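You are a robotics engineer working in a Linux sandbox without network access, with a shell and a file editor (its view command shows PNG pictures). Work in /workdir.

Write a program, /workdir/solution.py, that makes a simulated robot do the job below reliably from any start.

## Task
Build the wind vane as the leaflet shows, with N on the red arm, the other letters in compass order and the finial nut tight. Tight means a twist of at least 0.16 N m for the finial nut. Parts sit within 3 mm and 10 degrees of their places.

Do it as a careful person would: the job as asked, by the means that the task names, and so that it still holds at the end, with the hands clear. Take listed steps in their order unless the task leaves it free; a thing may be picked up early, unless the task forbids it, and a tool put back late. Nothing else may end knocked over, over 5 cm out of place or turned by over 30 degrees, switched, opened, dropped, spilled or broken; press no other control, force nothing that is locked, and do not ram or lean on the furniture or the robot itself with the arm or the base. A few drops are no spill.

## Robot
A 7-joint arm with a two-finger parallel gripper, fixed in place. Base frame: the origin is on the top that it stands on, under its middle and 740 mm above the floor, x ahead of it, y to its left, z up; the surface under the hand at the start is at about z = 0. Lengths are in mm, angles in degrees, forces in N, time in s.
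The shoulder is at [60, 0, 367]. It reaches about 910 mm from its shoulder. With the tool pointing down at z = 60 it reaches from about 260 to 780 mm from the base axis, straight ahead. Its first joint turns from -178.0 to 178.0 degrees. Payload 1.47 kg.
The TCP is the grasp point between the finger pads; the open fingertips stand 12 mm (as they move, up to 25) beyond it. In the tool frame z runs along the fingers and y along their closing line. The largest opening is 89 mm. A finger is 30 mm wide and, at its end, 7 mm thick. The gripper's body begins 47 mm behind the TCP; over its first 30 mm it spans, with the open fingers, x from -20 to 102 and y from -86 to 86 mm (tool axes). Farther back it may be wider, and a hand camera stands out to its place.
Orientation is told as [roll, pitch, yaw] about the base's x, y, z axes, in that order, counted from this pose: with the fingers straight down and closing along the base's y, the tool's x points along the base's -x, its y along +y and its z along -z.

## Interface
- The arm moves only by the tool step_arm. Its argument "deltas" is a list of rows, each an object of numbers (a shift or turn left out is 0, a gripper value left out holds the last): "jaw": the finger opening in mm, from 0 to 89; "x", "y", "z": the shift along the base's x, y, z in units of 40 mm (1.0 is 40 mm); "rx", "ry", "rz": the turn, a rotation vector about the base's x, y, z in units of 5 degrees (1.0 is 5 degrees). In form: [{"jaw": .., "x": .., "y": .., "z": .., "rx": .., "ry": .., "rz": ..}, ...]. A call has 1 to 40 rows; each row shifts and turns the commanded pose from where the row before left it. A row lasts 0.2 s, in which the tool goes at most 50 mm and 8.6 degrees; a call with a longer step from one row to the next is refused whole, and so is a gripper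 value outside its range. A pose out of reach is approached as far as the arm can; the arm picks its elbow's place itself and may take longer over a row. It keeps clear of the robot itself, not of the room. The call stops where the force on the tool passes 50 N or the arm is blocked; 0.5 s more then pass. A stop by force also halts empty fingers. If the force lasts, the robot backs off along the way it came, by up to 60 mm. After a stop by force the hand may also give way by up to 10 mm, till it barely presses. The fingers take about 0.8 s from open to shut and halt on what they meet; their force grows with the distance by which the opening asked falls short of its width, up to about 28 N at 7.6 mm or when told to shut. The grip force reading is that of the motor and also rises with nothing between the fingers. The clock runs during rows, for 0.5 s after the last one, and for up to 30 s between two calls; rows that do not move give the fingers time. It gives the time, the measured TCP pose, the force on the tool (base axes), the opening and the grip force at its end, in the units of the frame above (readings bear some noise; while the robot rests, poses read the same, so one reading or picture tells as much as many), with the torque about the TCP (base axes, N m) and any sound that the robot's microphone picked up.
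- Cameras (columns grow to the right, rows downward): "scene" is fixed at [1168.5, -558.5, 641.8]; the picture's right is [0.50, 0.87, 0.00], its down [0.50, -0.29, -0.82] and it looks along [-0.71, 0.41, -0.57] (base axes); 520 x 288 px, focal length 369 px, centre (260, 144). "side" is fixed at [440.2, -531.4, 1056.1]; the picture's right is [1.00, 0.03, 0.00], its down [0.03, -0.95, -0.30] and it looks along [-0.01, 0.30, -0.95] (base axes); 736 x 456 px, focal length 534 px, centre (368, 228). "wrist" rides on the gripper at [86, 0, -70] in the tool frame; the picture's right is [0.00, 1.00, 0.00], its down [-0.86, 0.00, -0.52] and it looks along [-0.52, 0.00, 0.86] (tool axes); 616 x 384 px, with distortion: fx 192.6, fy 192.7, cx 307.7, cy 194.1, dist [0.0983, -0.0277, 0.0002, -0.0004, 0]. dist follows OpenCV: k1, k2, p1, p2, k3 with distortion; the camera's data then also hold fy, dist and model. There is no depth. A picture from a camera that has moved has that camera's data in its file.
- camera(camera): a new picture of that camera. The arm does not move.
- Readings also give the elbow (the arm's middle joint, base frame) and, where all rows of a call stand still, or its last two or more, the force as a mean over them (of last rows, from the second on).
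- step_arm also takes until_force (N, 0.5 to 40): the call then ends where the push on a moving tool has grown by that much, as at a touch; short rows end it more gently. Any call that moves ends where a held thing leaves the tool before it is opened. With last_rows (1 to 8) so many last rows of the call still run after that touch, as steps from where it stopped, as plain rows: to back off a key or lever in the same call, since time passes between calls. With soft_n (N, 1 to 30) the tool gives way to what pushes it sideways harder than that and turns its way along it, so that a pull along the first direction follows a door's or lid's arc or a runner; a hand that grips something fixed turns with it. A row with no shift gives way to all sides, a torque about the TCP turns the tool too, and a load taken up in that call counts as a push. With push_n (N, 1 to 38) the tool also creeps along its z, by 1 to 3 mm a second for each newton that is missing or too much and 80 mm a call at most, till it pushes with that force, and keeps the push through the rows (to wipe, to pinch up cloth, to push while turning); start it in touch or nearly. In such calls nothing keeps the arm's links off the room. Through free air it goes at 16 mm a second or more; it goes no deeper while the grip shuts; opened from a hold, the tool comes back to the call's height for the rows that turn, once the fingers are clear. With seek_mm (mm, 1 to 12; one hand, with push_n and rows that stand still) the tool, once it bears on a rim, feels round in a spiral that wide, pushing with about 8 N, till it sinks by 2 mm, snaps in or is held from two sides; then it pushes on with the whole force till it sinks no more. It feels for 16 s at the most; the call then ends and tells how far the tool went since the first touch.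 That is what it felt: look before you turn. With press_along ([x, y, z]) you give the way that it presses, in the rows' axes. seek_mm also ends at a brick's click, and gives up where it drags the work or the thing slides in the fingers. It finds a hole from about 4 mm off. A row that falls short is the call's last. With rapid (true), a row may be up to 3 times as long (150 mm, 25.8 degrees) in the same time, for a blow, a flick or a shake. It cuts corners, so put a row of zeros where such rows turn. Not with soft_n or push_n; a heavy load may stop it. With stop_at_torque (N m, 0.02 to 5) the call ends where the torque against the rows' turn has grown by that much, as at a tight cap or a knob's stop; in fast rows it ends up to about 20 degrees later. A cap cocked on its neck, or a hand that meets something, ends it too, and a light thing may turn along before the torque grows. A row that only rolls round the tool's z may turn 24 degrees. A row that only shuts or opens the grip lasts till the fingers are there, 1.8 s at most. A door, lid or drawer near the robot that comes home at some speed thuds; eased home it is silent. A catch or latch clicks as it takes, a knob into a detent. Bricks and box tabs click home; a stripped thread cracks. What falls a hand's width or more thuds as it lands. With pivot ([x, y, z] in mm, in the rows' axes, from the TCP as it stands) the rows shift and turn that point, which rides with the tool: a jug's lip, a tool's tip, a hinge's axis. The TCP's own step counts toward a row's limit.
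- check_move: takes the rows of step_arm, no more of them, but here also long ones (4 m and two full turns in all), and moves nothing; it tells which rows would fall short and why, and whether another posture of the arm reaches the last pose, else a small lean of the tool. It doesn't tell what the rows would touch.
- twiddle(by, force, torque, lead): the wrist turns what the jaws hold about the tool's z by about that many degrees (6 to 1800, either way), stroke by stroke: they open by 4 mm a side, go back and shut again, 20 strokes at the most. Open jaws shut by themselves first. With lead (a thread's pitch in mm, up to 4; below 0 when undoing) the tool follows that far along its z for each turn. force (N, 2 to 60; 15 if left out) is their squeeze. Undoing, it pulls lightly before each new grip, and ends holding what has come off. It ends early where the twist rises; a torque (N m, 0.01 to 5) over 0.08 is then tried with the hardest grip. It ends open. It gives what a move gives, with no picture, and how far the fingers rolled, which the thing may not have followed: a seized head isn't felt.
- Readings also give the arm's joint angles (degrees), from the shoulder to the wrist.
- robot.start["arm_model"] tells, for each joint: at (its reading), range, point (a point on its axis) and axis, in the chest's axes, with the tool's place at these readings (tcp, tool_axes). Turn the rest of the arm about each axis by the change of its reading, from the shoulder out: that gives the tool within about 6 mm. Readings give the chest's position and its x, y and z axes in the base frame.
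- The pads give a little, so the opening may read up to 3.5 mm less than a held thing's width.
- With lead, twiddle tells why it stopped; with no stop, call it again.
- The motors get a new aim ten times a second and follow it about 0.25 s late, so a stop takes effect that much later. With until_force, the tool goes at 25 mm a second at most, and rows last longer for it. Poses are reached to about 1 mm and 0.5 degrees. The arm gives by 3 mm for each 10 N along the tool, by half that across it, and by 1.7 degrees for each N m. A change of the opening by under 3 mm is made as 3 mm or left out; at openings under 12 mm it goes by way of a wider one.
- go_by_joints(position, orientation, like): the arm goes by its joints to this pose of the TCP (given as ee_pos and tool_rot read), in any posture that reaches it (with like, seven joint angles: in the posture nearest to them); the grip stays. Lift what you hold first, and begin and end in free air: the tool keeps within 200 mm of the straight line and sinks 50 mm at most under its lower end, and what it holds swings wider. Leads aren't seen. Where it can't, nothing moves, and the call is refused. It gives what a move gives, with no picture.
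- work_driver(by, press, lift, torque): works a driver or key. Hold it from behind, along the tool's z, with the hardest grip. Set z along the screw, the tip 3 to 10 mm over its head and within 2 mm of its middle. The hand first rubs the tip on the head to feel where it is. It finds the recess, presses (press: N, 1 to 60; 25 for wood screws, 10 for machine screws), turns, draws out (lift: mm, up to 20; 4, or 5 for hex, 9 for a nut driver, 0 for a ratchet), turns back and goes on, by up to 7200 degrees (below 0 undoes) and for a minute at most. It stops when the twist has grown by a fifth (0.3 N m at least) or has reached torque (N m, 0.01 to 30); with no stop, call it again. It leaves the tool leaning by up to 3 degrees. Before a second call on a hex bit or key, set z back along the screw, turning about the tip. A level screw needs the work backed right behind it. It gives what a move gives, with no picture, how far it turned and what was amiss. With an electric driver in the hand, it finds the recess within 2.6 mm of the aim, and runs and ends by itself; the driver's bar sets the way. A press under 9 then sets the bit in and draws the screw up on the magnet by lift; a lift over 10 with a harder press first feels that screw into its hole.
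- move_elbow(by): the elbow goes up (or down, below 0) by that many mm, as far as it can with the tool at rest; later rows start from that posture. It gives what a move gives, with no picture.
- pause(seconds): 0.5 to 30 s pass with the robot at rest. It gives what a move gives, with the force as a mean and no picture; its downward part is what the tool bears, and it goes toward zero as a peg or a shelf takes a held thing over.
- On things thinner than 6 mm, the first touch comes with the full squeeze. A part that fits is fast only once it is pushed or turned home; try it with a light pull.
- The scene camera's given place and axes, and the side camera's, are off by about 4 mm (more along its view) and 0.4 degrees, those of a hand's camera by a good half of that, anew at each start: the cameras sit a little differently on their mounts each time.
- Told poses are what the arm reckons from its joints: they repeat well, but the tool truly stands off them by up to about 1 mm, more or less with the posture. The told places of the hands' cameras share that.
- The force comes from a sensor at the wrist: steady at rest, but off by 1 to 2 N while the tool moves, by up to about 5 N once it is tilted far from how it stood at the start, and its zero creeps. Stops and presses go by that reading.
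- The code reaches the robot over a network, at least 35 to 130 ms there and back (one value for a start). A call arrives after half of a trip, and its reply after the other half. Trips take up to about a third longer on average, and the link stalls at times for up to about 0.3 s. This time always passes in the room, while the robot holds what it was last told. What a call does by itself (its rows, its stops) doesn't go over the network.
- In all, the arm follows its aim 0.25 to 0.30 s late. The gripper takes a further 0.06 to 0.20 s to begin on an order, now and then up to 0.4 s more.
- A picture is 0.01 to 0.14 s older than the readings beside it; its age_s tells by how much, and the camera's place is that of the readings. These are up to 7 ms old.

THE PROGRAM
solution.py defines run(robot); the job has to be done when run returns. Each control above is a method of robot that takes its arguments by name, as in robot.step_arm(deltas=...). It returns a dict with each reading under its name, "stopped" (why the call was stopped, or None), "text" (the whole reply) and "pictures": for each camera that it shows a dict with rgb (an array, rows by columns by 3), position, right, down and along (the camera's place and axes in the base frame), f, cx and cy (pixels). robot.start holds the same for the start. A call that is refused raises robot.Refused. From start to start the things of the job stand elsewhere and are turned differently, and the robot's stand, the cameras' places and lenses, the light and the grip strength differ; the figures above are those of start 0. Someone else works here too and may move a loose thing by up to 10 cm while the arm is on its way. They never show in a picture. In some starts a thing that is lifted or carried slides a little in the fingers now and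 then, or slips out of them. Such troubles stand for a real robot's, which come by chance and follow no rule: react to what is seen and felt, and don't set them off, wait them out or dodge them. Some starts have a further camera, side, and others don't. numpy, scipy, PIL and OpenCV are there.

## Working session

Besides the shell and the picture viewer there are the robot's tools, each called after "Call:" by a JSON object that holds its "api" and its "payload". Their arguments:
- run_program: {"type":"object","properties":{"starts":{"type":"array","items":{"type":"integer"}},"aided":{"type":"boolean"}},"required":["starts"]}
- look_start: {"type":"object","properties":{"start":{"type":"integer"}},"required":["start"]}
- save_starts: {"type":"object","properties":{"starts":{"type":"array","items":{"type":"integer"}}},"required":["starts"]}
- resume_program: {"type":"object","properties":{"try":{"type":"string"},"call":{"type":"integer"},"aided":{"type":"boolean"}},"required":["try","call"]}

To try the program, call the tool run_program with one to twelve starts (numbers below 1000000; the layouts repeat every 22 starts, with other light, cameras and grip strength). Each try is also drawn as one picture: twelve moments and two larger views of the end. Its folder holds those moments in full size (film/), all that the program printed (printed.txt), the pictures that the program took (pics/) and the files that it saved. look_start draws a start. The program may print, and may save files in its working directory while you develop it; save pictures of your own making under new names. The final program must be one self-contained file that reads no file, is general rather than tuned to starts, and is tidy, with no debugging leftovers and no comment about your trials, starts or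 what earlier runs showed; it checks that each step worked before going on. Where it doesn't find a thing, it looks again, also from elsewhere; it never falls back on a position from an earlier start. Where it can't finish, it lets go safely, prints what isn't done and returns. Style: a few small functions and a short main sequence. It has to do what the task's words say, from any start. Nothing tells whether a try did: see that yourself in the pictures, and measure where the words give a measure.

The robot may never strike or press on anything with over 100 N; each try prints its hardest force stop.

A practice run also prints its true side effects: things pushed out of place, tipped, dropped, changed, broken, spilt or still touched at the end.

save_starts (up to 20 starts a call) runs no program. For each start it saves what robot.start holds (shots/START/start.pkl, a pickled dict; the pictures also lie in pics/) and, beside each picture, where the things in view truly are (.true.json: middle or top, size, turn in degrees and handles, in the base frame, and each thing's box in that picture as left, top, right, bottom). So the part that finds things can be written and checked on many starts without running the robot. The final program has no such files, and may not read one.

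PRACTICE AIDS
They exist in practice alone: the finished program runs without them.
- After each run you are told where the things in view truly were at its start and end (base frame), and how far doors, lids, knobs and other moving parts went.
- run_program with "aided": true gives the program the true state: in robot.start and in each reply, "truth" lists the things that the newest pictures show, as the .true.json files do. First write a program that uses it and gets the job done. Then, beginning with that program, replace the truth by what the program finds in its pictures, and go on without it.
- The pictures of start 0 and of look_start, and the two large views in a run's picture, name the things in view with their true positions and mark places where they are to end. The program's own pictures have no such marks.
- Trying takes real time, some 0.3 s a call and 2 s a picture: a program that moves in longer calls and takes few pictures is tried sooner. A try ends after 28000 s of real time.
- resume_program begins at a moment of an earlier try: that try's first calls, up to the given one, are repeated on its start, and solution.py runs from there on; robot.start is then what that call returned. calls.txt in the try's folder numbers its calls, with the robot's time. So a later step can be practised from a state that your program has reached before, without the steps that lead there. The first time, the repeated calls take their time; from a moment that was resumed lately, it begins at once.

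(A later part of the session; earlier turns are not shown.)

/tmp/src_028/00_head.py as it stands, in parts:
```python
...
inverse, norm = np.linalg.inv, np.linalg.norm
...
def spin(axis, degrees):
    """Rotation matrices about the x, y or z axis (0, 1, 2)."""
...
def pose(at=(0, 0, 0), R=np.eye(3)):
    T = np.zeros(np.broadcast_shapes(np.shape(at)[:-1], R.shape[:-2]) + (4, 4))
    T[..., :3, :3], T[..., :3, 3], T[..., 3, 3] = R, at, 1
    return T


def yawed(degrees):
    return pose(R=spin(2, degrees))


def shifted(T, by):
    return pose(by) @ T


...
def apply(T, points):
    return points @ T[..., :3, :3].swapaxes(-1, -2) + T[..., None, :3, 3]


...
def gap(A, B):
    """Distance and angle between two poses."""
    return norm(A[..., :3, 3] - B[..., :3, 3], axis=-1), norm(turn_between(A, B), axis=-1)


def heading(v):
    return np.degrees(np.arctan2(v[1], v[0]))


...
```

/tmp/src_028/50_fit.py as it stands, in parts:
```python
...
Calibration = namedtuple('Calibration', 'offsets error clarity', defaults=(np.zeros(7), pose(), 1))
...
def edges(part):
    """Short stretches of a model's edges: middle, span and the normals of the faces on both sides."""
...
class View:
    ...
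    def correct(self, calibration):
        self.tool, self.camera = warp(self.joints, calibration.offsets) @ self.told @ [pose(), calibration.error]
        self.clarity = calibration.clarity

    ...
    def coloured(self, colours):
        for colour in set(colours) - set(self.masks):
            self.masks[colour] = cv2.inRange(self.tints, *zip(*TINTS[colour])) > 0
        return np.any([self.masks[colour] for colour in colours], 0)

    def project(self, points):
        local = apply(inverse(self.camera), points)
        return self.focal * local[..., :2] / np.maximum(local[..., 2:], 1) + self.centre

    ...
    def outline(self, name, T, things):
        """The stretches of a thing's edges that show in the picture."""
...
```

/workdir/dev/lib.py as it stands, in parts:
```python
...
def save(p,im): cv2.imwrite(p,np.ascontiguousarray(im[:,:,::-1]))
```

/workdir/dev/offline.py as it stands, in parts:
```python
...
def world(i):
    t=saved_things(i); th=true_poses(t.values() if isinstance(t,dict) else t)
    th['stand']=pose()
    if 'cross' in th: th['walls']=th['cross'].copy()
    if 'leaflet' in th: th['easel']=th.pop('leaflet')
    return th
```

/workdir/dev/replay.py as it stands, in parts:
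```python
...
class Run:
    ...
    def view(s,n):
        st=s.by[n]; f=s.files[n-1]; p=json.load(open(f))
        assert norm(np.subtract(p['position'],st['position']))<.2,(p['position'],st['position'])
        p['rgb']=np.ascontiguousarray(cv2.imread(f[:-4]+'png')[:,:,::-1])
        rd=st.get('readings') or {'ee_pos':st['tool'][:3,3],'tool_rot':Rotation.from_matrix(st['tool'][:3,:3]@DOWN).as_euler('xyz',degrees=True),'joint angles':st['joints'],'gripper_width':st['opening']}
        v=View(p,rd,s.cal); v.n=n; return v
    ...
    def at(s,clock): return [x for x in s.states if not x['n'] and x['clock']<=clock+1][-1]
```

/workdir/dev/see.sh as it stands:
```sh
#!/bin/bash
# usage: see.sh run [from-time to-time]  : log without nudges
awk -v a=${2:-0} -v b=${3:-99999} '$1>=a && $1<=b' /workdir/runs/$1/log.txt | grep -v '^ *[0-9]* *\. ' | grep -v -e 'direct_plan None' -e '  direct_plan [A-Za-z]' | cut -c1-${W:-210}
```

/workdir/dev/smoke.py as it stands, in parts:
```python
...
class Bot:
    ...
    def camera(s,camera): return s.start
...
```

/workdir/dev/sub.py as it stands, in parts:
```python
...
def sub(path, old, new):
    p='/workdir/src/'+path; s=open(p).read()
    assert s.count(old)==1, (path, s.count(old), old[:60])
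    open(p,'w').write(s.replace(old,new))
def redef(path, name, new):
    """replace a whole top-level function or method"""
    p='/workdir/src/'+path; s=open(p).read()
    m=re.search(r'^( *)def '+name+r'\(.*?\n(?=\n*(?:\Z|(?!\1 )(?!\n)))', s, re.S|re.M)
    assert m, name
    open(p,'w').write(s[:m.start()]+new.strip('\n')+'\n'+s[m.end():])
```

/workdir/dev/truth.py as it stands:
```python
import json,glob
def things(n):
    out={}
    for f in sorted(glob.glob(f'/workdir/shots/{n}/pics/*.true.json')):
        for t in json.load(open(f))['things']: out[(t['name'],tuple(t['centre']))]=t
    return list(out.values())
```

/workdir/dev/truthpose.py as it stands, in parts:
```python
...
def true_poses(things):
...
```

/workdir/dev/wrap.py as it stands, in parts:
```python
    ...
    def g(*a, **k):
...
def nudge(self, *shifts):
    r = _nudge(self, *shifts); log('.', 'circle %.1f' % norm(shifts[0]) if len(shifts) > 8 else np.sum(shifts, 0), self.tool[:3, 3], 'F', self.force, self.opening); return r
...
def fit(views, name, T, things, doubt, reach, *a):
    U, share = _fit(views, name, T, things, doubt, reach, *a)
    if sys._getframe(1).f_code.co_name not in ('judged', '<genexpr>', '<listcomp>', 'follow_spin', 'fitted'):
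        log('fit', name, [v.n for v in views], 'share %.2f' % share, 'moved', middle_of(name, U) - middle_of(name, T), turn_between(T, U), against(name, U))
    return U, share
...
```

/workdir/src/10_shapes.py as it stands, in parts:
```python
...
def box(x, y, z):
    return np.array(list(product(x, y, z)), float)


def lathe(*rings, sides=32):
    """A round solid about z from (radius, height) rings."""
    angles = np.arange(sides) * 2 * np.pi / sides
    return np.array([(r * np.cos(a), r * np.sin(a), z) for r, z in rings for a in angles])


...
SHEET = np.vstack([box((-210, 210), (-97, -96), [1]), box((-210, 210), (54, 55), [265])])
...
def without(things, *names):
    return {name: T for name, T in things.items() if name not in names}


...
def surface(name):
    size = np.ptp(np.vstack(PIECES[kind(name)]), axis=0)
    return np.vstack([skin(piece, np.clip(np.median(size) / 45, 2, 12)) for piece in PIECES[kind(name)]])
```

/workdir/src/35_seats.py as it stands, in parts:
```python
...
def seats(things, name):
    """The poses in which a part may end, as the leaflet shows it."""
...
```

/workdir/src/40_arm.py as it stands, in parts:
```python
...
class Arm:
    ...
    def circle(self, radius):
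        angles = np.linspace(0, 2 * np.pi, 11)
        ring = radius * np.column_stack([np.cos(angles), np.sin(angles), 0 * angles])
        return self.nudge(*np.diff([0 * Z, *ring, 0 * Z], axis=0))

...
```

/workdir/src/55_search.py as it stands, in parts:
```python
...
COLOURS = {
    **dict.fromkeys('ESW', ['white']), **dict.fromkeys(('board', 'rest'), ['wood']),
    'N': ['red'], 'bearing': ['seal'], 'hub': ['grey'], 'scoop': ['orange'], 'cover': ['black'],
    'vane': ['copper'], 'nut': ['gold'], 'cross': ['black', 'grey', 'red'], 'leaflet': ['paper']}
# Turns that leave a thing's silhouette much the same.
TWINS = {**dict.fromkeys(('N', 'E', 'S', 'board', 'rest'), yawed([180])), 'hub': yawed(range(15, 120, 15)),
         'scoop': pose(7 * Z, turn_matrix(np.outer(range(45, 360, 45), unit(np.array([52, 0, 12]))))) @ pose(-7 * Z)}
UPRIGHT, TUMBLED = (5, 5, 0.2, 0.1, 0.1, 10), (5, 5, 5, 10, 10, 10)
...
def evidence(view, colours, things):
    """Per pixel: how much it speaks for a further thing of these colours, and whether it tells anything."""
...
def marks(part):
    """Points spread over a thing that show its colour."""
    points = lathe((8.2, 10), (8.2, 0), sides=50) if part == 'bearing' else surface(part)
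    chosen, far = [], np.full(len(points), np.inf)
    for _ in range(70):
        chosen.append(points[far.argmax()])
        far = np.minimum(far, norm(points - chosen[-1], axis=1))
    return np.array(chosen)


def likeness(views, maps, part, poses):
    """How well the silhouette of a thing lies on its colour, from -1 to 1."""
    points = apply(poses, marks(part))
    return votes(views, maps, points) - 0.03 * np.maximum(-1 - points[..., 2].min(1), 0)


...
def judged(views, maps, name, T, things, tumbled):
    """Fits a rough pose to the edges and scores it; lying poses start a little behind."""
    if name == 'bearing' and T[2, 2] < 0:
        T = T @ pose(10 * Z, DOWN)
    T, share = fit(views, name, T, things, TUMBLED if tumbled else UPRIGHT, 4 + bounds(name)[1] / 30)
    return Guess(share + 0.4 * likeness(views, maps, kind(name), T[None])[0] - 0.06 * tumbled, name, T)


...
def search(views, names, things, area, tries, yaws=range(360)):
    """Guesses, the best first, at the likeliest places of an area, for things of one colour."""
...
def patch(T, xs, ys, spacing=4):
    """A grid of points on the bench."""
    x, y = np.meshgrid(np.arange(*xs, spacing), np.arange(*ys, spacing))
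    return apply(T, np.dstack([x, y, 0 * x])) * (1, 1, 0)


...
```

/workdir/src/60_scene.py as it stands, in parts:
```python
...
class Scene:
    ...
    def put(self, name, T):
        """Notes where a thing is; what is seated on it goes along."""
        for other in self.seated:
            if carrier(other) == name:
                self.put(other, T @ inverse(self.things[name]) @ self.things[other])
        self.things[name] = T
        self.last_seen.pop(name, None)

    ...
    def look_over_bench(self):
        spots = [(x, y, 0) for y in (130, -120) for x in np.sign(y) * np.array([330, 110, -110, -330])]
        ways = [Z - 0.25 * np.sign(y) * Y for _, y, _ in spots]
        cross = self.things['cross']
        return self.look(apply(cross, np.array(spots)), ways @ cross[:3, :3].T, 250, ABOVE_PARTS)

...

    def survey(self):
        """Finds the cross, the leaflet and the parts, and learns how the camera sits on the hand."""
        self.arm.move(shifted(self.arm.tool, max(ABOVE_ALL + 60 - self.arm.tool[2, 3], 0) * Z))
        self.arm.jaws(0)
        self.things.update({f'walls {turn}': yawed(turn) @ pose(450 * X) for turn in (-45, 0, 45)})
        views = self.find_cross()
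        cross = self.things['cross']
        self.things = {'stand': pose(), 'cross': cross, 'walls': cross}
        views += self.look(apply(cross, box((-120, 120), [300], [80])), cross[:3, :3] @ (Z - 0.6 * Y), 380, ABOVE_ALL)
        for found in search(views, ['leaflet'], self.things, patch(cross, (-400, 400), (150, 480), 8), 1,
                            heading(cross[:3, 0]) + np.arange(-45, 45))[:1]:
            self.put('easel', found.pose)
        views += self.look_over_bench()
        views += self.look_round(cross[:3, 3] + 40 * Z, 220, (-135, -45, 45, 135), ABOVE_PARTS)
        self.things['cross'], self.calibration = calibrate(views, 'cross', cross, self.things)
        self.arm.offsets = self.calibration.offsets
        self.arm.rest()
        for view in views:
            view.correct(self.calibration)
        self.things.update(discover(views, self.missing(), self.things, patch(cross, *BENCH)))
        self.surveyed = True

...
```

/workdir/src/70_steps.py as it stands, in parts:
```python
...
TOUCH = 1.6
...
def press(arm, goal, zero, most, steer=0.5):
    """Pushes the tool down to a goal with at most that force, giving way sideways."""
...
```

```bash
cd /workdir && cat dev/replay.py && cat > /tmp/v.py <<'E'
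exec(open('/workdir/dev/replay.py').read())
R=Run('031_start2')
ims=[]
for n in (74,75,90,91):
    v=R.view(n); st=R.by[n]; c=st['things']['cross']
    p=v.project(apply(c,np.array([[0,0,139.]])))[0].astype(int)
    im=v.rgb[max(p[1]-70,0):p[1]+70,max(p[0]-70,0):p[0]+70]
    im=cv2.resize(im,(350,350),interpolation=cv2.INTER_CUBIC); ims.append(im)
    print(n,p,norm(v.camera[:3,3]-apply(c,np.array([[0,0,139.]]))[0]))
save('/tmp/a.png',np.hstack(ims))
views=[R.view(74),R.view(75)]; th=dict(R.by[74]['things'])
maps=[evidence(v,COLOURS['bearing'],th) for v in views]
for h in (76,80,84,88,92):
    T=shifted(seats(th,'bearing')[0],h*Z); g=judged(views,maps,'bearing',T,th,True)
    print(h,g.score,g.pose[:3,3],fit(views,'bearing',T,th,TUMBLED,4)[1],likeness(views,maps,'bearing',g.pose[None]))
E
OMP_NUM_THREADS=1 python /tmp/v.py
```

```text
exec(open('/workdir/dev/data.py').read())
import os
class Run:
    def __init__(s,name):
        s.dir=f'/workdir/runs/{name}'; s.states=pickle.load(open(s.dir+'/states.pkl','rb'))
        for x in s.states:
            if 'leaflet' in x['things']: x['things']['easel']=x['things'].pop('leaflet')
        s.by={x['n']:x for x in s.states if x['n']}
        s.files=sorted(glob.glob(s.dir+'/pics/*_wrist.json'),key=lambda f:int(os.path.basename(f).split('_')[0]))[1:]
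        s.cal=Calibration(*s.states[-1]['cal']) if 'cal' in s.states[-1] else Calibration(error=s.states[-1]['error'])
    def view(s,n):
        st=s.by[n]; f=s.files[n-1]; p=json.load(open(f))
        assert norm(np.subtract(p['position'],st['position']))<.2,(p['position'],st['position'])
        p['rgb']=np.ascontiguousarray(cv2.imread(f[:-4]+'png')[:,:,::-1])
        rd=st.get('readings') or {'ee_pos':st['tool'][:3,3],'tool_rot':Rotation.from_matrix(st['tool'][:3,:3]@DOWN).as_euler('xyz',degrees=True),'joint angles':st['joints'],'gripper_width':st['opening']}
        v=View(p,rd,s.cal); v.n=n; return v
    def recal(s):
        first=[x for x in s.states if not x['n']][0]; N=max(x['n'] for x in s.states if x['n'] and x['clock']<=first['clock'])
        s.cal=Calibration()
        T,s.cal=calibrate([s.view(n) for n in range(1,N+1)],'cross',s.by[N]['things']['cross'],s.by[N]['things']); return N,T
    def truth(s,n): return true_poses(s.by[n]['truth'] or [])
    def full(s,n,names=None,scale=.7):
        v=s.view(n); im=np.uint8(255*(v.rgb/255)**.75); th=s.by[n]['things']
        for k,T in th.items():
            if names and k in names:
                for p in v.project(apply(T,v.outline(k,T,th)[:,0])): cv2.circle(im,tuple((p*16).astype(int).tolist()),10,(255,0,255),-1,cv2.LINE_AA,4)
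        return cv2.resize(im,None,fx=scale,fy=scale,interpolation=cv2.INTER_AREA)
    def at(s,clock): return [x for x in s.states if not x['n'] and x['clock']<=clock+1][-1]
74 [481 272] 146.5208135015299
75 [452 306] 148.58001165265463
90 [500 275] 146.20439870851487
91 [492 299] 146.9049967604663
76 0.022962979713052417 [ 506.59 -201.72  127.3 ] 0.2359834358521033 [-0.38]
80 0.4491396472105427 [ 504.05 -200.76  132.41] 0.4957873003663606 [0.02]
84 0.5109203000907305 [ 505.   -200.53  133.19] 0.5316952470400581 [0.09]
88 0.3871183375969057 [ 504.08 -199.32  135.38] 0.3690788960451073 [0.15]
92 0.165258737455374 [ 506.12 -200.41  142.58] 0.2183509446750197 [0.03]
```

View /tmp/a.png

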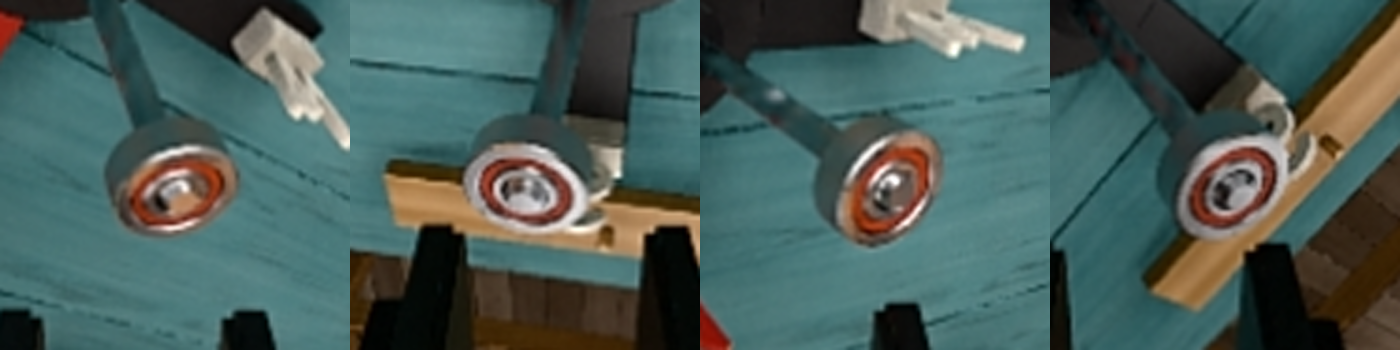

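```bash
cd /workdir && W=230 dev/see.sh 031_start4 0 760 | grep -E "CAL|discovered|advance|search|!!|lose|INHAND" | grep -v "!! advance" | head -70
```

```text
   11   -> search cross 0.58 err[-0.8 -1.7 -0.1][ 0.  0. 88.] cross 0.58 err[-0.9 -1.8 -0.1][ 0.  0. -2.] cross 0.38 err[ 219.9 -305.2   -0.1][ 0. -0. 95.] 1s
   16   -> search cross 0.64 err[ 1.8 -2.3 -0.3][ 0.  0. 90.] cross 0.45 err[ 223.7 -313.1   -0. ][ -0.  -0. -68.] cross 0.44 err[ 234.6 -318.3   -0. ][   0.    0. -161.] 1s
   24   -> search leaflet 0.52 err[ 34.7 -31.6   0. ][-0.  0. -9.] 0s
   62   CAL err[0.4 0.8 0.5][ 0.  0. -0.] [-0.  0. -0.  0.  0. -1. -0.] [ 1.3 -0.6 -9.9] [ 0.  -0.1 -0.1] clarity 1.02
   64   -> search board 0.91 err[-0.4  1.1 -0.4][ 0. -0. -0.] board 0.87 err[-0.4  1.  -0.3][ -0.  -0. 180.] board 0.86 err[-0.5  1.1 -0.4][ 0. -0. -0.] 2s
   64   -> search rest 0.81 err[-0.7  0.5 -0.1][-0. -0.  0.] rest 0.77 err[-0.7  0.5 -0.1][ -0.   0. 180.] rest 0.77 err[-0.7  0.5 -0.1][ -0.   0. 180.] 1s
   64   -> search N 0.89 err[0.1 0.1 0.1][ 0. -0.  0.] N 0.79 err[0.  0.1 0.1][   0.    0. -180.] N 0.79 err[0.  0.1 0.1][   0.    0. -180.] 1s
   64   -> search vane 0.83 err[0.5 2.3 0.5][ 0. -0.  0.] vane 0.82 err[0.5 2.3 0.5][ 0. -0.  0.] vane 0.58 err[ -2.    5.1 -11.4][-0.  0.  0.] 4s
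   64   -> search nut 0.96 err[-0.7  0.9  0.4]0.0 nut 0.96 err[-0.8  0.9  0.4]0.0 nut 0.96 err[-0.8  0.9  0.4]0.0 3s
   64   -> search scoop 0.90 err[ 0.3  1.3 -0.3][-1. -4. -0.] scoop 0.90 err[ 0.4  1.2 -0.3][-1. -5. -0.] scoop 0.90 err[ 0.3  1.2 -0.4][-1. -5. -0.] 6s
   64   -> search S 0.63 err[ 197.5 -404.5   -0.6][ -0.  -0. 143.] E 0.62 err[  90.2 -364.5   -0.1][ -0.  -0. -92.] S 0.62 err[ 197.2 -404.8   -0.6][  0.  -0. 144.] 13s
   64   -> search hub 0.83 err[-0.1  1.2  0.2][ 0. -1.] hub 0.83 err[-0.1  1.2  0.2][ 0. -1.] hub 0.78 err[-0.2  1.2  0.2][  0. -15.] 8s
   64   -> search cover 0.96 err[-0.4  0.7  0.2]0.0 cover 0.96 err[-0.4  0.6  0.2]0.0 cover 0.95 err[-0.3  0.6  0.2]0.0 3s
   64   -> search bearing 0.68 err[409.1 154.7  23.6]68.0 bearing 0.64 err[409.4 154.6  23.3]72.0 bearing 0.63 err[409.4 154.4  23.4]75.0 2s
   64   discovered board err[-0.4  1.1 -0.4][ 0. -0. -0.] | rest err[-0.7  0.5 -0.1][-0. -0.  0.] | nut err[-0.7  0.9  0.4]0.0 | scoop 1 err[ 0.3  1.3 -0.3][-1. -4. -0.] | N err[0.1 0.1 0.1][ 0. -0.  0.] | scoop 2 err[ 0.2  0.6 -0
   64  advance N
  110    -> search N 0.92 err[0.3 0.1 0.1][0. 0. 1.] N 0.80 err[0.3 0.1 0. ][  -0.    0. -179.] N 0.80 err[0.3 0.1 0. ][  -0.    0. -179.] 0s
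  129    INHAND N 24 lean 0 camup 0.0 nominal err[0.8 0.2 0.7][ 0.  0. -0.] used err[-0.1  0.6  0.4][ 0. -1. -1.] w 5.0
  176  advance E
  192    -> search E 0.35 err[ 208.9 -281.2  -10.8][ 17. 116.  91.] E 0.34 err[ 208.8 -281.4  -10.9][-100.   14.  -37.] W 0.33 err[ 124.7 -205.5    1.4][ 16.  -8. 100.] 2s
  192    lose E
  192   !! inspect it is not where it was
  192  advance E
  230    lose bearing
  230    -> search E 0.61 err[ 239.7 -263.9   -0.1][  0.   0. -95.] E 0.54 err[ 209.2 -291.6    0. ][  0.  -0. -93.] E 0.54 err[ 220.1 -281.4    0. ][  0.  -0. -90.] 1s
  230    -> search bearing 0.27 err[383.3 114.3  18.6]88.0 bearing 0.27 err[382.9 114.9  19.9]91.0 bearing 0.26 err[382.8 115.1  20.3]89.0 1s
  230    discovered E err[ 239.7 -263.9   -0.1][  0.   0. -95.] |
  247    -> search W 0.51 err[ 140. -198.   -7.][ 7. 91. 86.] S 0.51 err[ 334.5 -316.9  -12.3][ 49. 107.  99.] E 0.50 err[ 230.9 -276.    -7.5][  9. 107.  69.] 2s
  247   !! inspect that was W
  247  advance E
  265    -> search E 0.35 err[ 183.  -322.6  -20.8][ -87.  -93. -111.] S 0.32 err[ 285.6 -366.   -20.6][-43.  93.  46.] W 0.30 err[ 110.  -249.3  -21.1][106. -26.  76.] 1s
  265    lose E
  265   !! inspect it is not where it was
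  265  advance E
  295    lose S
  295    -> search E 0.64 err[ 85.8 -81.5   0.1][  0.   0. 167.] E 0.63 err[ 86.3 -81.1   0.5][ -2.   1. -13.] S 0.63 err[ 192.7 -121.5   -0.4][-0.  0. 39.] 3s
  295    -> search bearing 0.54 err[452.3 131.   13.3]67.0 bearing 0.53 err[452.6 131.2  13.5]67.0 bearing 0.53 err[453.1 131.5  13.6]68.0 1s
  295    discovered E err[ 85.8 -81.5   0.1][  0.   0. 167.] |
  316    -> search W 0.92 err[-0.5  0.3  0.3][-0.  0. -0.] W 0.91 err[-0.5  0.3  0.3][  0.   0. 180.] E 0.65 err[ 85.7 -81.8   0.1][ -0.   0. -13.] 0s
  316   !! inspect that was W
  316  advance E
  332    -> search S 0.51 err[ 343.  -310.7   -0.5][ -0.  -0. 131.] E 0.50 err[ 247.2 -273.7   11.7][  0.   0. -91.] W 0.50 err[ 152.4 -187.8   -0. ][ -0.  -0. 102.] 2s
  332   !! inspect that was S
  332  advance E
  348    -> search W 0.48 err[ 104.1 -235.9   -0.1][ -0.   0. -77.] W 0.47 err[  88.4 -243.5  -10.1][ 96.  -2. -80.] S 0.45 err[ 297.  -356.9   -0.7][ -0.   0. -33.] 1s
  348    lose E
  348   !! inspect it is not where it was
  348  advance E
  380    -> search E 0.49 err[ 179.4 -321.7  -15.6][116.   3. -83.] E 0.48 err[ 188.8 -311.8  -15.6][110.  11. -89.] E 0.48 err[ 188.5 -314.   -12.5][ -1. -98.  46.] 1s
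  380    -> search bearing 0.54 err[443.3 128.9  11.6]67.0 bearing 0.54 err[443.1 128.9  11.6]67.0 bearing 0.53 err[442.9 128.8  12. ]68.0 1s
  380    discovered
  412    -> search E 0.89 err[-0.3  0.1  0.2][ 0. -0.  0.] E 0.81 err[-107.3   41.     0.1][ -0.   0. -52.] E 0.78 err[-107.3   40.8    0.1][  0.   0. 127.] 2s
  412    -> search bearing 0.94 err[ 0.1  0.7 -0.1]0.0 bearing 0.94 err[ 0.2  0.7 -0.1]0.0 bearing 0.94 err[ 0.2  0.7 -0.1]0.0 1s
  412    discovered E err[-0.3  0.1  0.2][ 0. -0.  0.] | bearing err[ 0.1  0.7 -0.1]0.0 |
  432    -> search E 0.95 err[ 0.3 -0.1  0.5][-0.  0.  0.] E 0.84 err[0.1 0.  0.5][   0.   -0. -180.] E 0.84 err[0.1 0.  0.5][   0.   -0. -180.] 1s
  457    INHAND E 72 lean 10 camup 0.2 nominal err[-0.1 -0.5 -0.1][-0.  0. -0.] used err[ 0.1 -0.1 -0.2][0. 0. 0.] w 30.0
  494  advance W
  512    -> search W 0.95 err[-0.3  0.2  0.3][0. 0. 0.] W 0.94 err[-0.3  0.2  0.3][  -0.    0. -180.] S 0.66 err[ 192.8 -121.9   -0.4][ 0.  0. 39.] 0s
  533    INHAND W 79 lean 10 camup 0.2 nominal err[ 1.2 -1.2 -0.2][ 0. -0. -1.] used err[ 0.5 -0.4 -0.8][ 0.  1. -0.] w 30.0
  571  advance S
  590    -> search S 0.45 err[ 290.7 -362.5  -12.4][-47. -96.  86.] S 0.43 err[ 290.5 -362.4  -12.7][ 87. -44. -49.] S 0.43 err[ 309.8 -348.2   -6.9][ 55.  84. 129.] 1s
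  590    lose S
  590   !! inspect it is not where it was
  590  advance S
  624    -> search S 0.52 err[ 340.4 -320.7   -9.9][ 29.  98. 108.] S 0.49 err[ 333.2 -330.7   -0.5][  0.   0. -20.] S 0.49 err[ 334.  -331.2   -0.6][  0.  -0. 159.] 1s
  624    discovered
  658    -> search S 0.93 err[-0.5  0.   0.3][ 0. -0. -0.] S 0.78 err[-0.5  0.2  0.2][ -0.   0. 180.] S 0.56 err[ 354.8 -276.4   -9.4][ 64. -76.  -2.] 3s
  658    discovered S err[-0.5  0.   0.3][ 0. -0. -0.] |
  681    -> search S 0.99 err[-0.3 -0.1 -0. ][ 0. -0. -0.] S 0.85 err[-0.3 -0.1  0. ][   0.    0. -180.] S 0.85 err[-0.3 -0.1  0. ][   0.    0. -180.] 0s
  699    INHAND S 102 lean 0 camup -0.0 nominal err[ 0.4  0.7 -0.1][0. 0. 0.] used err[-0.   0.6  0.2][-0.  0. -0.] w 5.3
```

```bash
cd /workdir && grep -h "search leaflet" runs/02[6-9]*/log.txt runs/031*/log.txt | cut -c1-200; cat > /tmp/v.py <<'E'
exec(open('/workdir/dev/replay.py').read())
R=Run('031_start4')
th=R.at(64)['things']
ims=[]
for n in (4,5,6,7,8,9):
    v=R.view(n); im=np.uint8(255*(v.rgb/255)**.75)
    T=th['easel']
    for p in v.project(apply(T,v.outline('leaflet',T,{})[:,0])): cv2.circle(im,tuple(p.astype(int).tolist()),2,(255,0,255),-1)
    im[v.coloured(['paper'])&(np.indices(im.shape[:2]).sum(0)%6==0)]=(0,0,255)
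    ims.append(cv2.resize(im,None,fx=.5,fy=.5,interpolation=cv2.INTER_AREA))
save('/tmp/a.png',np.vstack([np.hstack(ims[:3]),np.hstack(ims[3:])]))
E
OMP_NUM_THREADS=1 python /tmp/v.py
```

```text
   21   -> search leaflet 0.84 err[ 0.7  6.8 -0.5][ 0. -1. -0.] leaflet 0.54 err[ 3.2 55.5  0.1][-0.  0.  6.] leaflet 0.51 err[-30.  129.3  -0. ][-0.  0. 21.] 0s
   20   -> search leaflet 0.96 err[2.9 2.3 0.5][0. 0. 0.] 0s
   20   -> search leaflet 0.79 err[ 2.3 -8.5 -0.7][ 0.  0. -2.] leaflet 0.45 err[-48.  -72.7   0.1][  0.   0. -25.] leaflet 0.44 err[ -25.6 -147.6   -0. ][  0.  -0. -32.] 0s
   25   -> search leaflet 0.80 err[ 0.9 -6.5 -0.6][1. 0. 1.] leaflet 0.49 err[ 36.6 -34.1   0.1][ -0.  -0. -10.] leaflet 0.49 err[130.8 -85.4  -0. ][  0.   0. -86.] 0s
   22   -> search leaflet 0.93 err[ 0.2  7.1 -0.5][ 0. -1. -1.] leaflet 0.53 err[-34.9 130.3   0. ][-0.  0. 22.] leaflet 0.52 err[-1.  57.3  0. ][-0.  0.  7.] 0s
   20   -> search leaflet 0.78 err[ 2.4 -9.8 -0.7][ 0.  0. -2.] leaflet 0.46 err[-40.8 -54.8   0.1][  0.  -0. -20.] leaflet 0.42 err[-49.4 -66.4  -0.1][ -0.   0. -24.] 0s
   24   -> search leaflet 0.77 err[ 2.  -6.5 -0.6][0. 0. 1.] leaflet 0.48 err[ 36.  -32.9   0.1][ -0.   0. -10.] 0s
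   22   -> search leaflet 0.85 err[0.1 0.4 0.7][ 0.  0. -0.] leaflet 0.46 err[-31.9  27.8   0. ][ -0.  -0. -14.] 0s
   21   -> search leaflet 0.93 err[1.8 1.4 1.6][-0.  0. -0.] leaflet 0.93 err[ 0.6  6.2 -0.1][ 0. -0. -0.] leaflet 0.56 err[-3.1 66.   0.1][-0.  0.  9.] 0s
   18   -> search leaflet 0.78 err[-0.5 -5.   0.4][-0. -0.  0.] leaflet 0.47 err[-22.8 -19.5  -0.1][-0. -0.  7.] leaflet 0.41 err[-39.6 -61.1   0. ][ -0.  -0. -21.] 0s
   22   -> search leaflet 0.90 err[-1.4 -1.1  0.7][ 0. -0.  1.] leaflet 0.56 err[-13.4  -8.9  -0.2][ 0. -0.  5.] leaflet 0.44 err[-140.8  -61.2   -0. ][ -0.  -0. -88.] 0s
   24   -> search leaflet 0.52 err[ 34.7 -31.6   0. ][-0.  0. -9.] 0s
```

View /tmp/a.png

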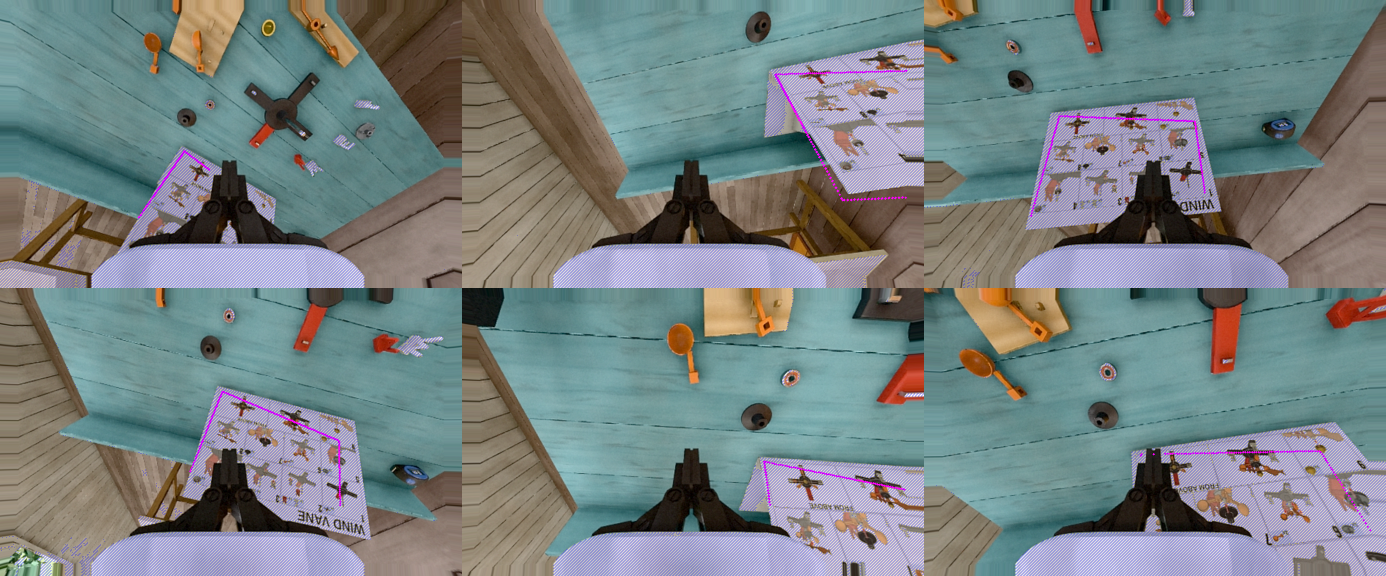

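```bash
cd /workdir && cat dev/sub.py && python - <<'E'
import sys; sys.path.insert(0,'dev')
from sub import *
sub('55_search.py',"""# Turns that leave a thing's silhouette much the same.
TWINS = {**dict.fromkeys(('N', 'E', 'S', 'board', 'rest'), yawed([180])), 'hub': yawed(range(15, 120, 15)),
""","""# Changes of pose that leave a thing's silhouette much the same.
TWINS = {**dict.fromkeys(('N', 'E', 'S', 'board', 'rest'), yawed([180])), 'hub': yawed(range(15, 120, 15)),
         'leaflet': [pose(y * Y, spin(2, yaw)) for y in range(-60, 21, 20) for yaw in (-10, -5, 0, 5, 10)],
""")
sub('55_search.py',"lathe((8.2, 10), (8.2, 0), sides=50)","lathe((8.2, 10), sides=70)")
sub('55_search.py',"if name == 'bearing' and T[2, 2] < 0:","if name == 'bearing' and T[2, 2] < -0.5:")
sub('60_scene.py',"""        for found in search(views, ['leaflet'], self.things, patch(cross, (-400, 400), (150, 480), 8), 1,
                            heading(cross[:3, 0]) + np.arange(-45, 45))[:1]:
            self.put('easel', found.pose)
        views += self.look_over_bench()""","""        self.find_leaflet(views)
        views += self.look_over_bench()""")
sub('60_scene.py',"""            view.correct(self.calibration)
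        self.things.update(""","""            view.correct(self.calibration)
        self.find_leaflet(views)
        self.things.update(""")
sub('60_scene.py',"""    def survey(self):""","""    def find_leaflet(self, views):
        \"\"\"The leaflet stands on an easel, on the side of the red arm.\"\"\"
        cross = self.things['cross']
        area, yaws = patch(cross, (-400, 400), (150, 480), 8), heading(cross[:3, 0]) + np.arange(-45, 45)
        for found in search(views, ['leaflet'], without(self.things, 'easel'), area, 1, yaws)[:1]:
            self.put('easel', found.pose)

    def survey(self):""")
redef('70_steps.py','press','''def press(arm, goal, zero, most):
    """Pushes the tool down to a goal with at most that force. Once in touch, it gives way sideways."""
    step = 0.8
    for _ in range(80):
        miss, force = (goal - arm.tool)[:3, 3], arm.force - zero
        if miss[2] > -0.2 or force[2] > most:
            break
        aside = 0.15 * force[:2] + 0.5 * miss[:2] * (norm(force) < TOUCH)
        arm.nudge(*[np.r_[aside, -step] / 2] * 2)
        left = (arm.tool - goal)[2, 3]
        step = np.clip(min(1.5 * (-miss[2] - left), left - 3), 0.9, 4)
''')
E
cat > dev/leaf.py <<'E'
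exec(open('/workdir/dev/replay.py').read())
for name in sys.argv[1:]:
    R=Run(name); first=[x for x in R.states if not x['n']][0]; N=max(x['n'] for x in R.states if x['n'] and x['clock']<=first['clock'])
    truth=world(int(name.split('start')[1])%22)['easel'] if 0 else None
    tr={}
    for n in R.by: tr.update(R.truth(n))
    views=[R.view(n) for n in range(1,N+1)]; th=without(R.by[N]['things'],'easel'); cross=th['cross']; out=[]
    for vs in (views[:N-12],views[:N-12],views,views):
        t=time.time()
        g=search(vs,['leaflet'],th,patch(cross,(-400,400),(150,480),8),1,heading(cross[:3,0])+np.arange(-45,45))[0]
        out.append('%.2f %s %.0fs'%(g.score,np.round(gap(g.pose,tr['leaflet']),1),time.time()-t))
    print(name,*out,flush=True)
E
OMP_NUM_THREADS=1 python dev/leaf.py 031_start4 031_start11 031_start2 031_start24 028_start7
```

```text
import re
def sub(path, old, new):
    p='/workdir/src/'+path; s=open(p).read()
    assert s.count(old)==1, (path, s.count(old), old[:60])
    open(p,'w').write(s.replace(old,new))
def redef(path, name, new):
    """replace a whole top-level function or method"""
    p='/workdir/src/'+path; s=open(p).read()
    m=re.search(r'^( *)def '+name+r'\(.*?\n(?=\n*(?:\Z|(?!\1 )(?!\n)))', s, re.S|re.M)
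    assert m, name
    open(p,'w').write(s[:m.start()]+new.strip('\n')+'\n'+s[m.end():])
031_start4 1.01 [34.9  0.5] 2s 1.00 [35.3  0.5] 2s 0.92 [35.2  1. ] 2s 0.89 [35.8  0.4] 2s
031_start11 0.74 [28.9  0.4] 1s 1.00 [6.6 0.9] 1s 1.06 [6.2 0.4] 2s 1.13 [1.  0.6] 2s
031_start2 0.95 [1.4 0.7] 2s 0.95 [1.3 0.7] 2s 0.81 [2.9 0.5] 2s 0.81 [2.9 0.5] 2s
031_start24 1.08 [2.1 0.6] 2s 1.08 [2.1 0.6] 2s 1.09 [2.  0.7] 2s 1.09 [2.  0.7] 2s
028_start7 1.21 [0.7 0.2] 2s 1.21 [0.7 0.2] 2s 0.49 [88.2 27.1] 2s 0.50 [122.9  83.9] 2s
```

```bash
cd /workdir && python - <<'E'
import sys; sys.path.insert(0,'dev')
from sub import *
sub('55_search.py',"""    points = lathe((8.2, 10), sides=70) if part == 'bearing' else surface(part)
""","""    margin = 0.96 * edges('leaflet')[:, 0] + 0.04 * SHEET.mean(0)
    points = {'bearing': lathe((8.2, 10), sides=70), 'leaflet': margin}.get(part, surface(part))
""")
sub('55_search.py',"""[pose(y * Y, spin(2, yaw)) for y in range(-60, 21, 20) for yaw in (-10, -5, 0, 5, 10)],""","""pose(box((-20, 0, 20), (-20, 0, 20), [0])),""")
E
cat > dev/leaf.py <<'E'
exec(open('/workdir/dev/replay.py').read())
for name in sys.argv[1:]:
    R=Run(name); first=[x for x in R.states if not x['n']][0]; N=max(x['n'] for x in R.states if x['n'] and x['clock']<=first['clock'])
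    tr={}
    for n in sorted(R.by)[:40]: tr.update(R.truth(n))
    views=[R.view(n) for n in range(1,N+1)]; th={k:T for k,T in R.by[N]['things'].items() if k!='easel'}; cross=th['cross']; out=[]
    for k in range(4):
        for v in views: v.correct(Calibration())
        g=search(views[:N-12],['leaflet'],th,patch(cross,(-400,400),(150,480),8),1,heading(cross[:3,0])+np.arange(-45,45))[0]
        for v in views: v.correct(R.cal)
        T,s=fit(views,'leaflet',g.pose,th,UPRIGHT,10)
        out.append('%.2f %s>%.2f %s |'%(g.score,np.round(gap(g.pose,tr['leaflet']),1),s,np.round(gap(T,tr['leaflet']),1)))
    print(name,*out,flush=True)
E
OMP_NUM_THREADS=1 python dev/leaf.py 031_start4 031_start11 031_start2 031_start24 028_start7 028_start4 028_start11 026_start18
```

```text
031_start4 0.83 [24.8  1.6]>0.69 [27.2  1.9] | 0.85 [24.7  1.6]>0.69 [27.3  1.9] | 0.71 [24.4  0.7]>0.70 [27.4  1.9] | 0.86 [24.7  1.6]>0.69 [27.4  1.9] |
031_start11 0.98 [3.  0.3]>0.89 [1.4 0.5] | 0.98 [2.9 0.3]>0.89 [1.4 0.5] | 0.98 [3.  0.3]>0.89 [1.4 0.5] | 0.98 [2.9 0.3]>0.89 [1.4 0.5] |
031_start2 0.97 [7.4 0.3]>0.59 [1.7 0.8] | 0.97 [7.4 0.3]>0.59 [1.7 0.8] | 0.97 [7.4 0.3]>0.59 [1.7 0.8] | 0.97 [7.4 0.3]>0.59 [1.7 0.8] |
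031_start24 0.96 [1.3 0.9]>0.65 [2.5 0.4] | 0.96 [1.3 0.9]>0.65 [2.5 0.4] | 0.96 [1.5 0.5]>0.68 [3.  0.7] | 0.96 [1.4 0.9]>0.65 [2.5 0.4] |
028_start7 0.90 [1.1 0.6]>0.78 [1.5 0.4] | 0.90 [1.1 0.6]>0.78 [1.5 0.4] | 0.90 [1.2 0.6]>0.78 [1.5 0.4] | 0.90 [1.1 0.6]>0.78 [1.5 0.4] |
028_start4 0.52 [272.3 111.4]>0.15 [269.2 110.8] | 0.53 [277.3 113.3]>0.16 [275.7 112.3] | 0.51 [272.4 111.7]>0.16 [266.7 111.4] | 0.52 [277.1 113. ]>0.17 [275.5 111.9] |
028_start11 0.66 [113.4   9.2]>0.35 [105.8   9. ] | 1.01 [2.6 0.4]>0.85 [2.7 0.7] | 1.01 [2.6 0.4]>0.85 [2.7 0.7] | 0.66 [113.1   9.2]>0.35 [105.8   8.9] |
026_start18 0.48 [108.1  93.4]>0.19 [107.3  93.2] | 1.09 [7.5 0.3]>0.60 [2.9 0.4] | 1.09 [7.4 0.3]>0.60 [3.  0.4] | 1.09 [7.3 0.3]>0.60 [2.9 0.4] |
```

```bash
cd /workdir && cat > /tmp/v.py <<'E'
exec(open('/workdir/dev/replay.py').read())
from truth import things as saved_things
out=[]
for i in range(22):
    th=true_poses((lambda t:t.values() if isinstance(t,dict) else t)(saved_things(i)))
    if 'leaflet' in th and 'cross' in th:
        T=inverse(th['cross'])@th['leaflet']; out.append((i,*np.round(T[:2,3]),round(heading(T[:3,0]))))
print(np.array(out,int).T)
R=Run('031_start4'); tr={}
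for n in sorted(R.by)[:40]: tr.update(R.truth(n))
N=max(x['n'] for x in R.states if x['n'] and x['clock']<=64)
views=[R.view(n) for n in range(1,N+1)]; th={k:T for k,T in R.by[N]['things'].items() if k!='easel'}; cross=th['cross']
g=search(views[:N-12],['leaflet'],th,patch(cross,(-400,400),(150,480),8),1,heading(cross[:3,0])+np.arange(-45,45))[0]
print((inverse(tr['leaflet'])@g.pose)[:3,3], fit(views,'leaflet',tr['leaflet'],th,UPRIGHT,4)[1])
ims=[]
for n in (5,6,7,9):
    v=R.view(n); im=np.uint8(255*(v.rgb/255)**.75)
    for T,c in ((g.pose,(255,0,255)),(tr['leaflet'],(0,255,0))):
      for p in v.project(apply(T,v.outline('leaflet',T,{})[:,0])): cv2.circle(im,tuple(p.astype(int).tolist()),1,c,-1)
    ims.append(cv2.resize(im,None,fx=.7,fy=.7,interpolation=cv2.INTER_AREA))
save('/tmp/a.png',np.vstack([np.hstack(ims[:2]),np.hstack(ims[2:])]))
E
OMP_NUM_THREADS=1 python /tmp/v.py
```

```text
[[  0   1   3   4   7   8   9  11  13  15  20]
 [-95 -28 -18 -30  -3  -2 -26 135 -21 -93 -81]
 [340 336 333 354 334 344 338 298 351 337 321]
 [  9   5  -3  -1  -8  -5  -5  24   0   2  -3]]
[  7.24 -27.33   0.69] 0.20938554364023862
```

View /tmp/a.png

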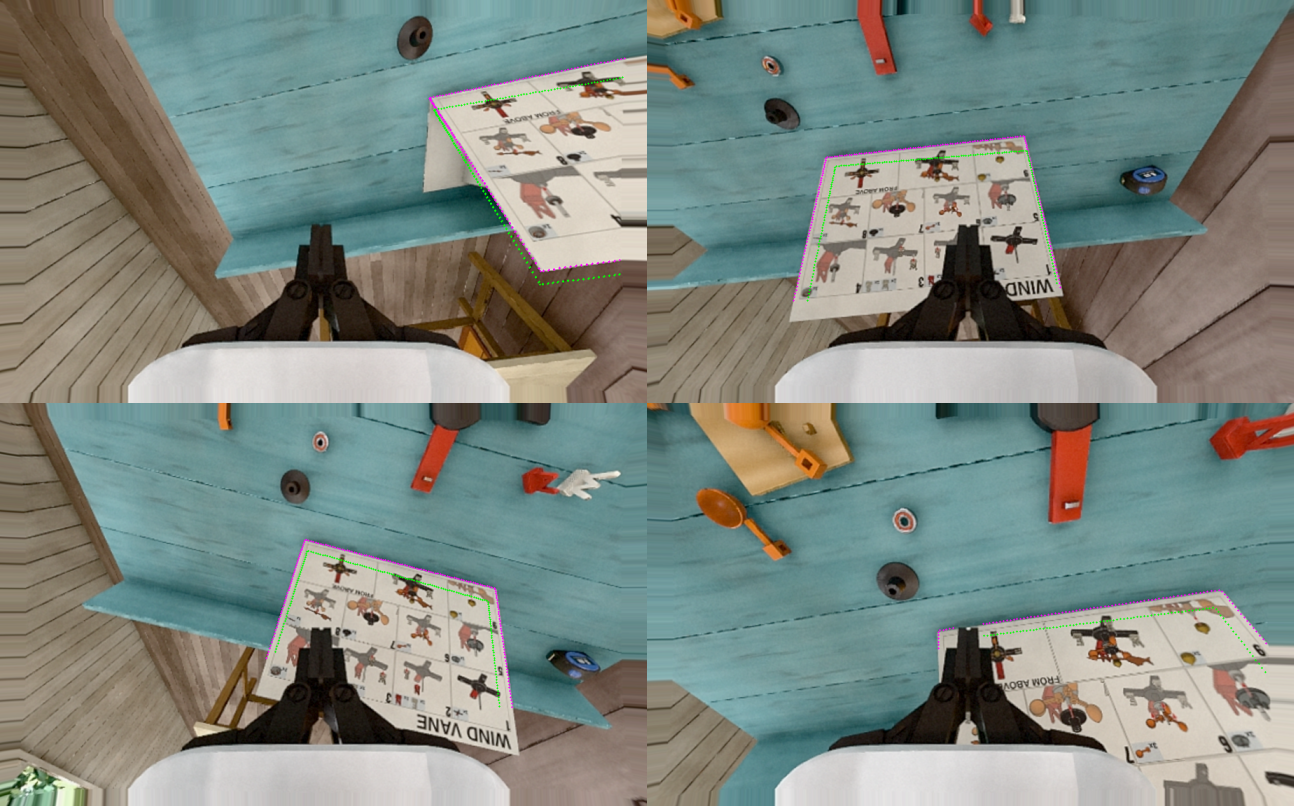

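```bash
cd /workdir && cat > /tmp/v.py <<'E'
exec(open('/workdir/dev/replay.py').read())
R=Run('031_start4'); last=None
for n in sorted(R.by):
    for t in R.by[n]['truth'] or []:
        if t['name']=='leaflet' and (last is None or norm(np.subtract(t['centre'],last))>1): print(n,R.by[n]['clock'],t['centre'],t.get('yaw'),[k for k in t]); last=t['centre']
E
OMP_NUM_THREADS=1 python /tmp/v.py
```

```text
2 9.2 [755.0, 64.0, 133.0] -136.0 ['name', 'centre', 'size', 'yaw', 'tilt', 'foot_top_z']
29 192.2 [775.0, 57.0, 133.0] -137.0 ['name', 'centre', 'size', 'yaw', 'tilt', 'foot_top_z']
39 259.3 [779.0, 54.0, 133.0] -138.0 ['name', 'centre', 'size', 'yaw', 'tilt', 'foot_top_z']
40 265.2 [780.0, 49.0, 133.0] -137.0 ['name', 'centre', 'size', 'yaw', 'tilt', 'foot_top_z']
83 583.3 [789.0, 46.0, 134.0] -135.0 ['name', 'centre', 'size', 'yaw', 'tilt', 'foot_top_z']
84 590.1 [787.0, 47.0, 133.0] -135.0 ['name', 'centre', 'size', 'yaw', 'tilt', 'foot_top_z']
```

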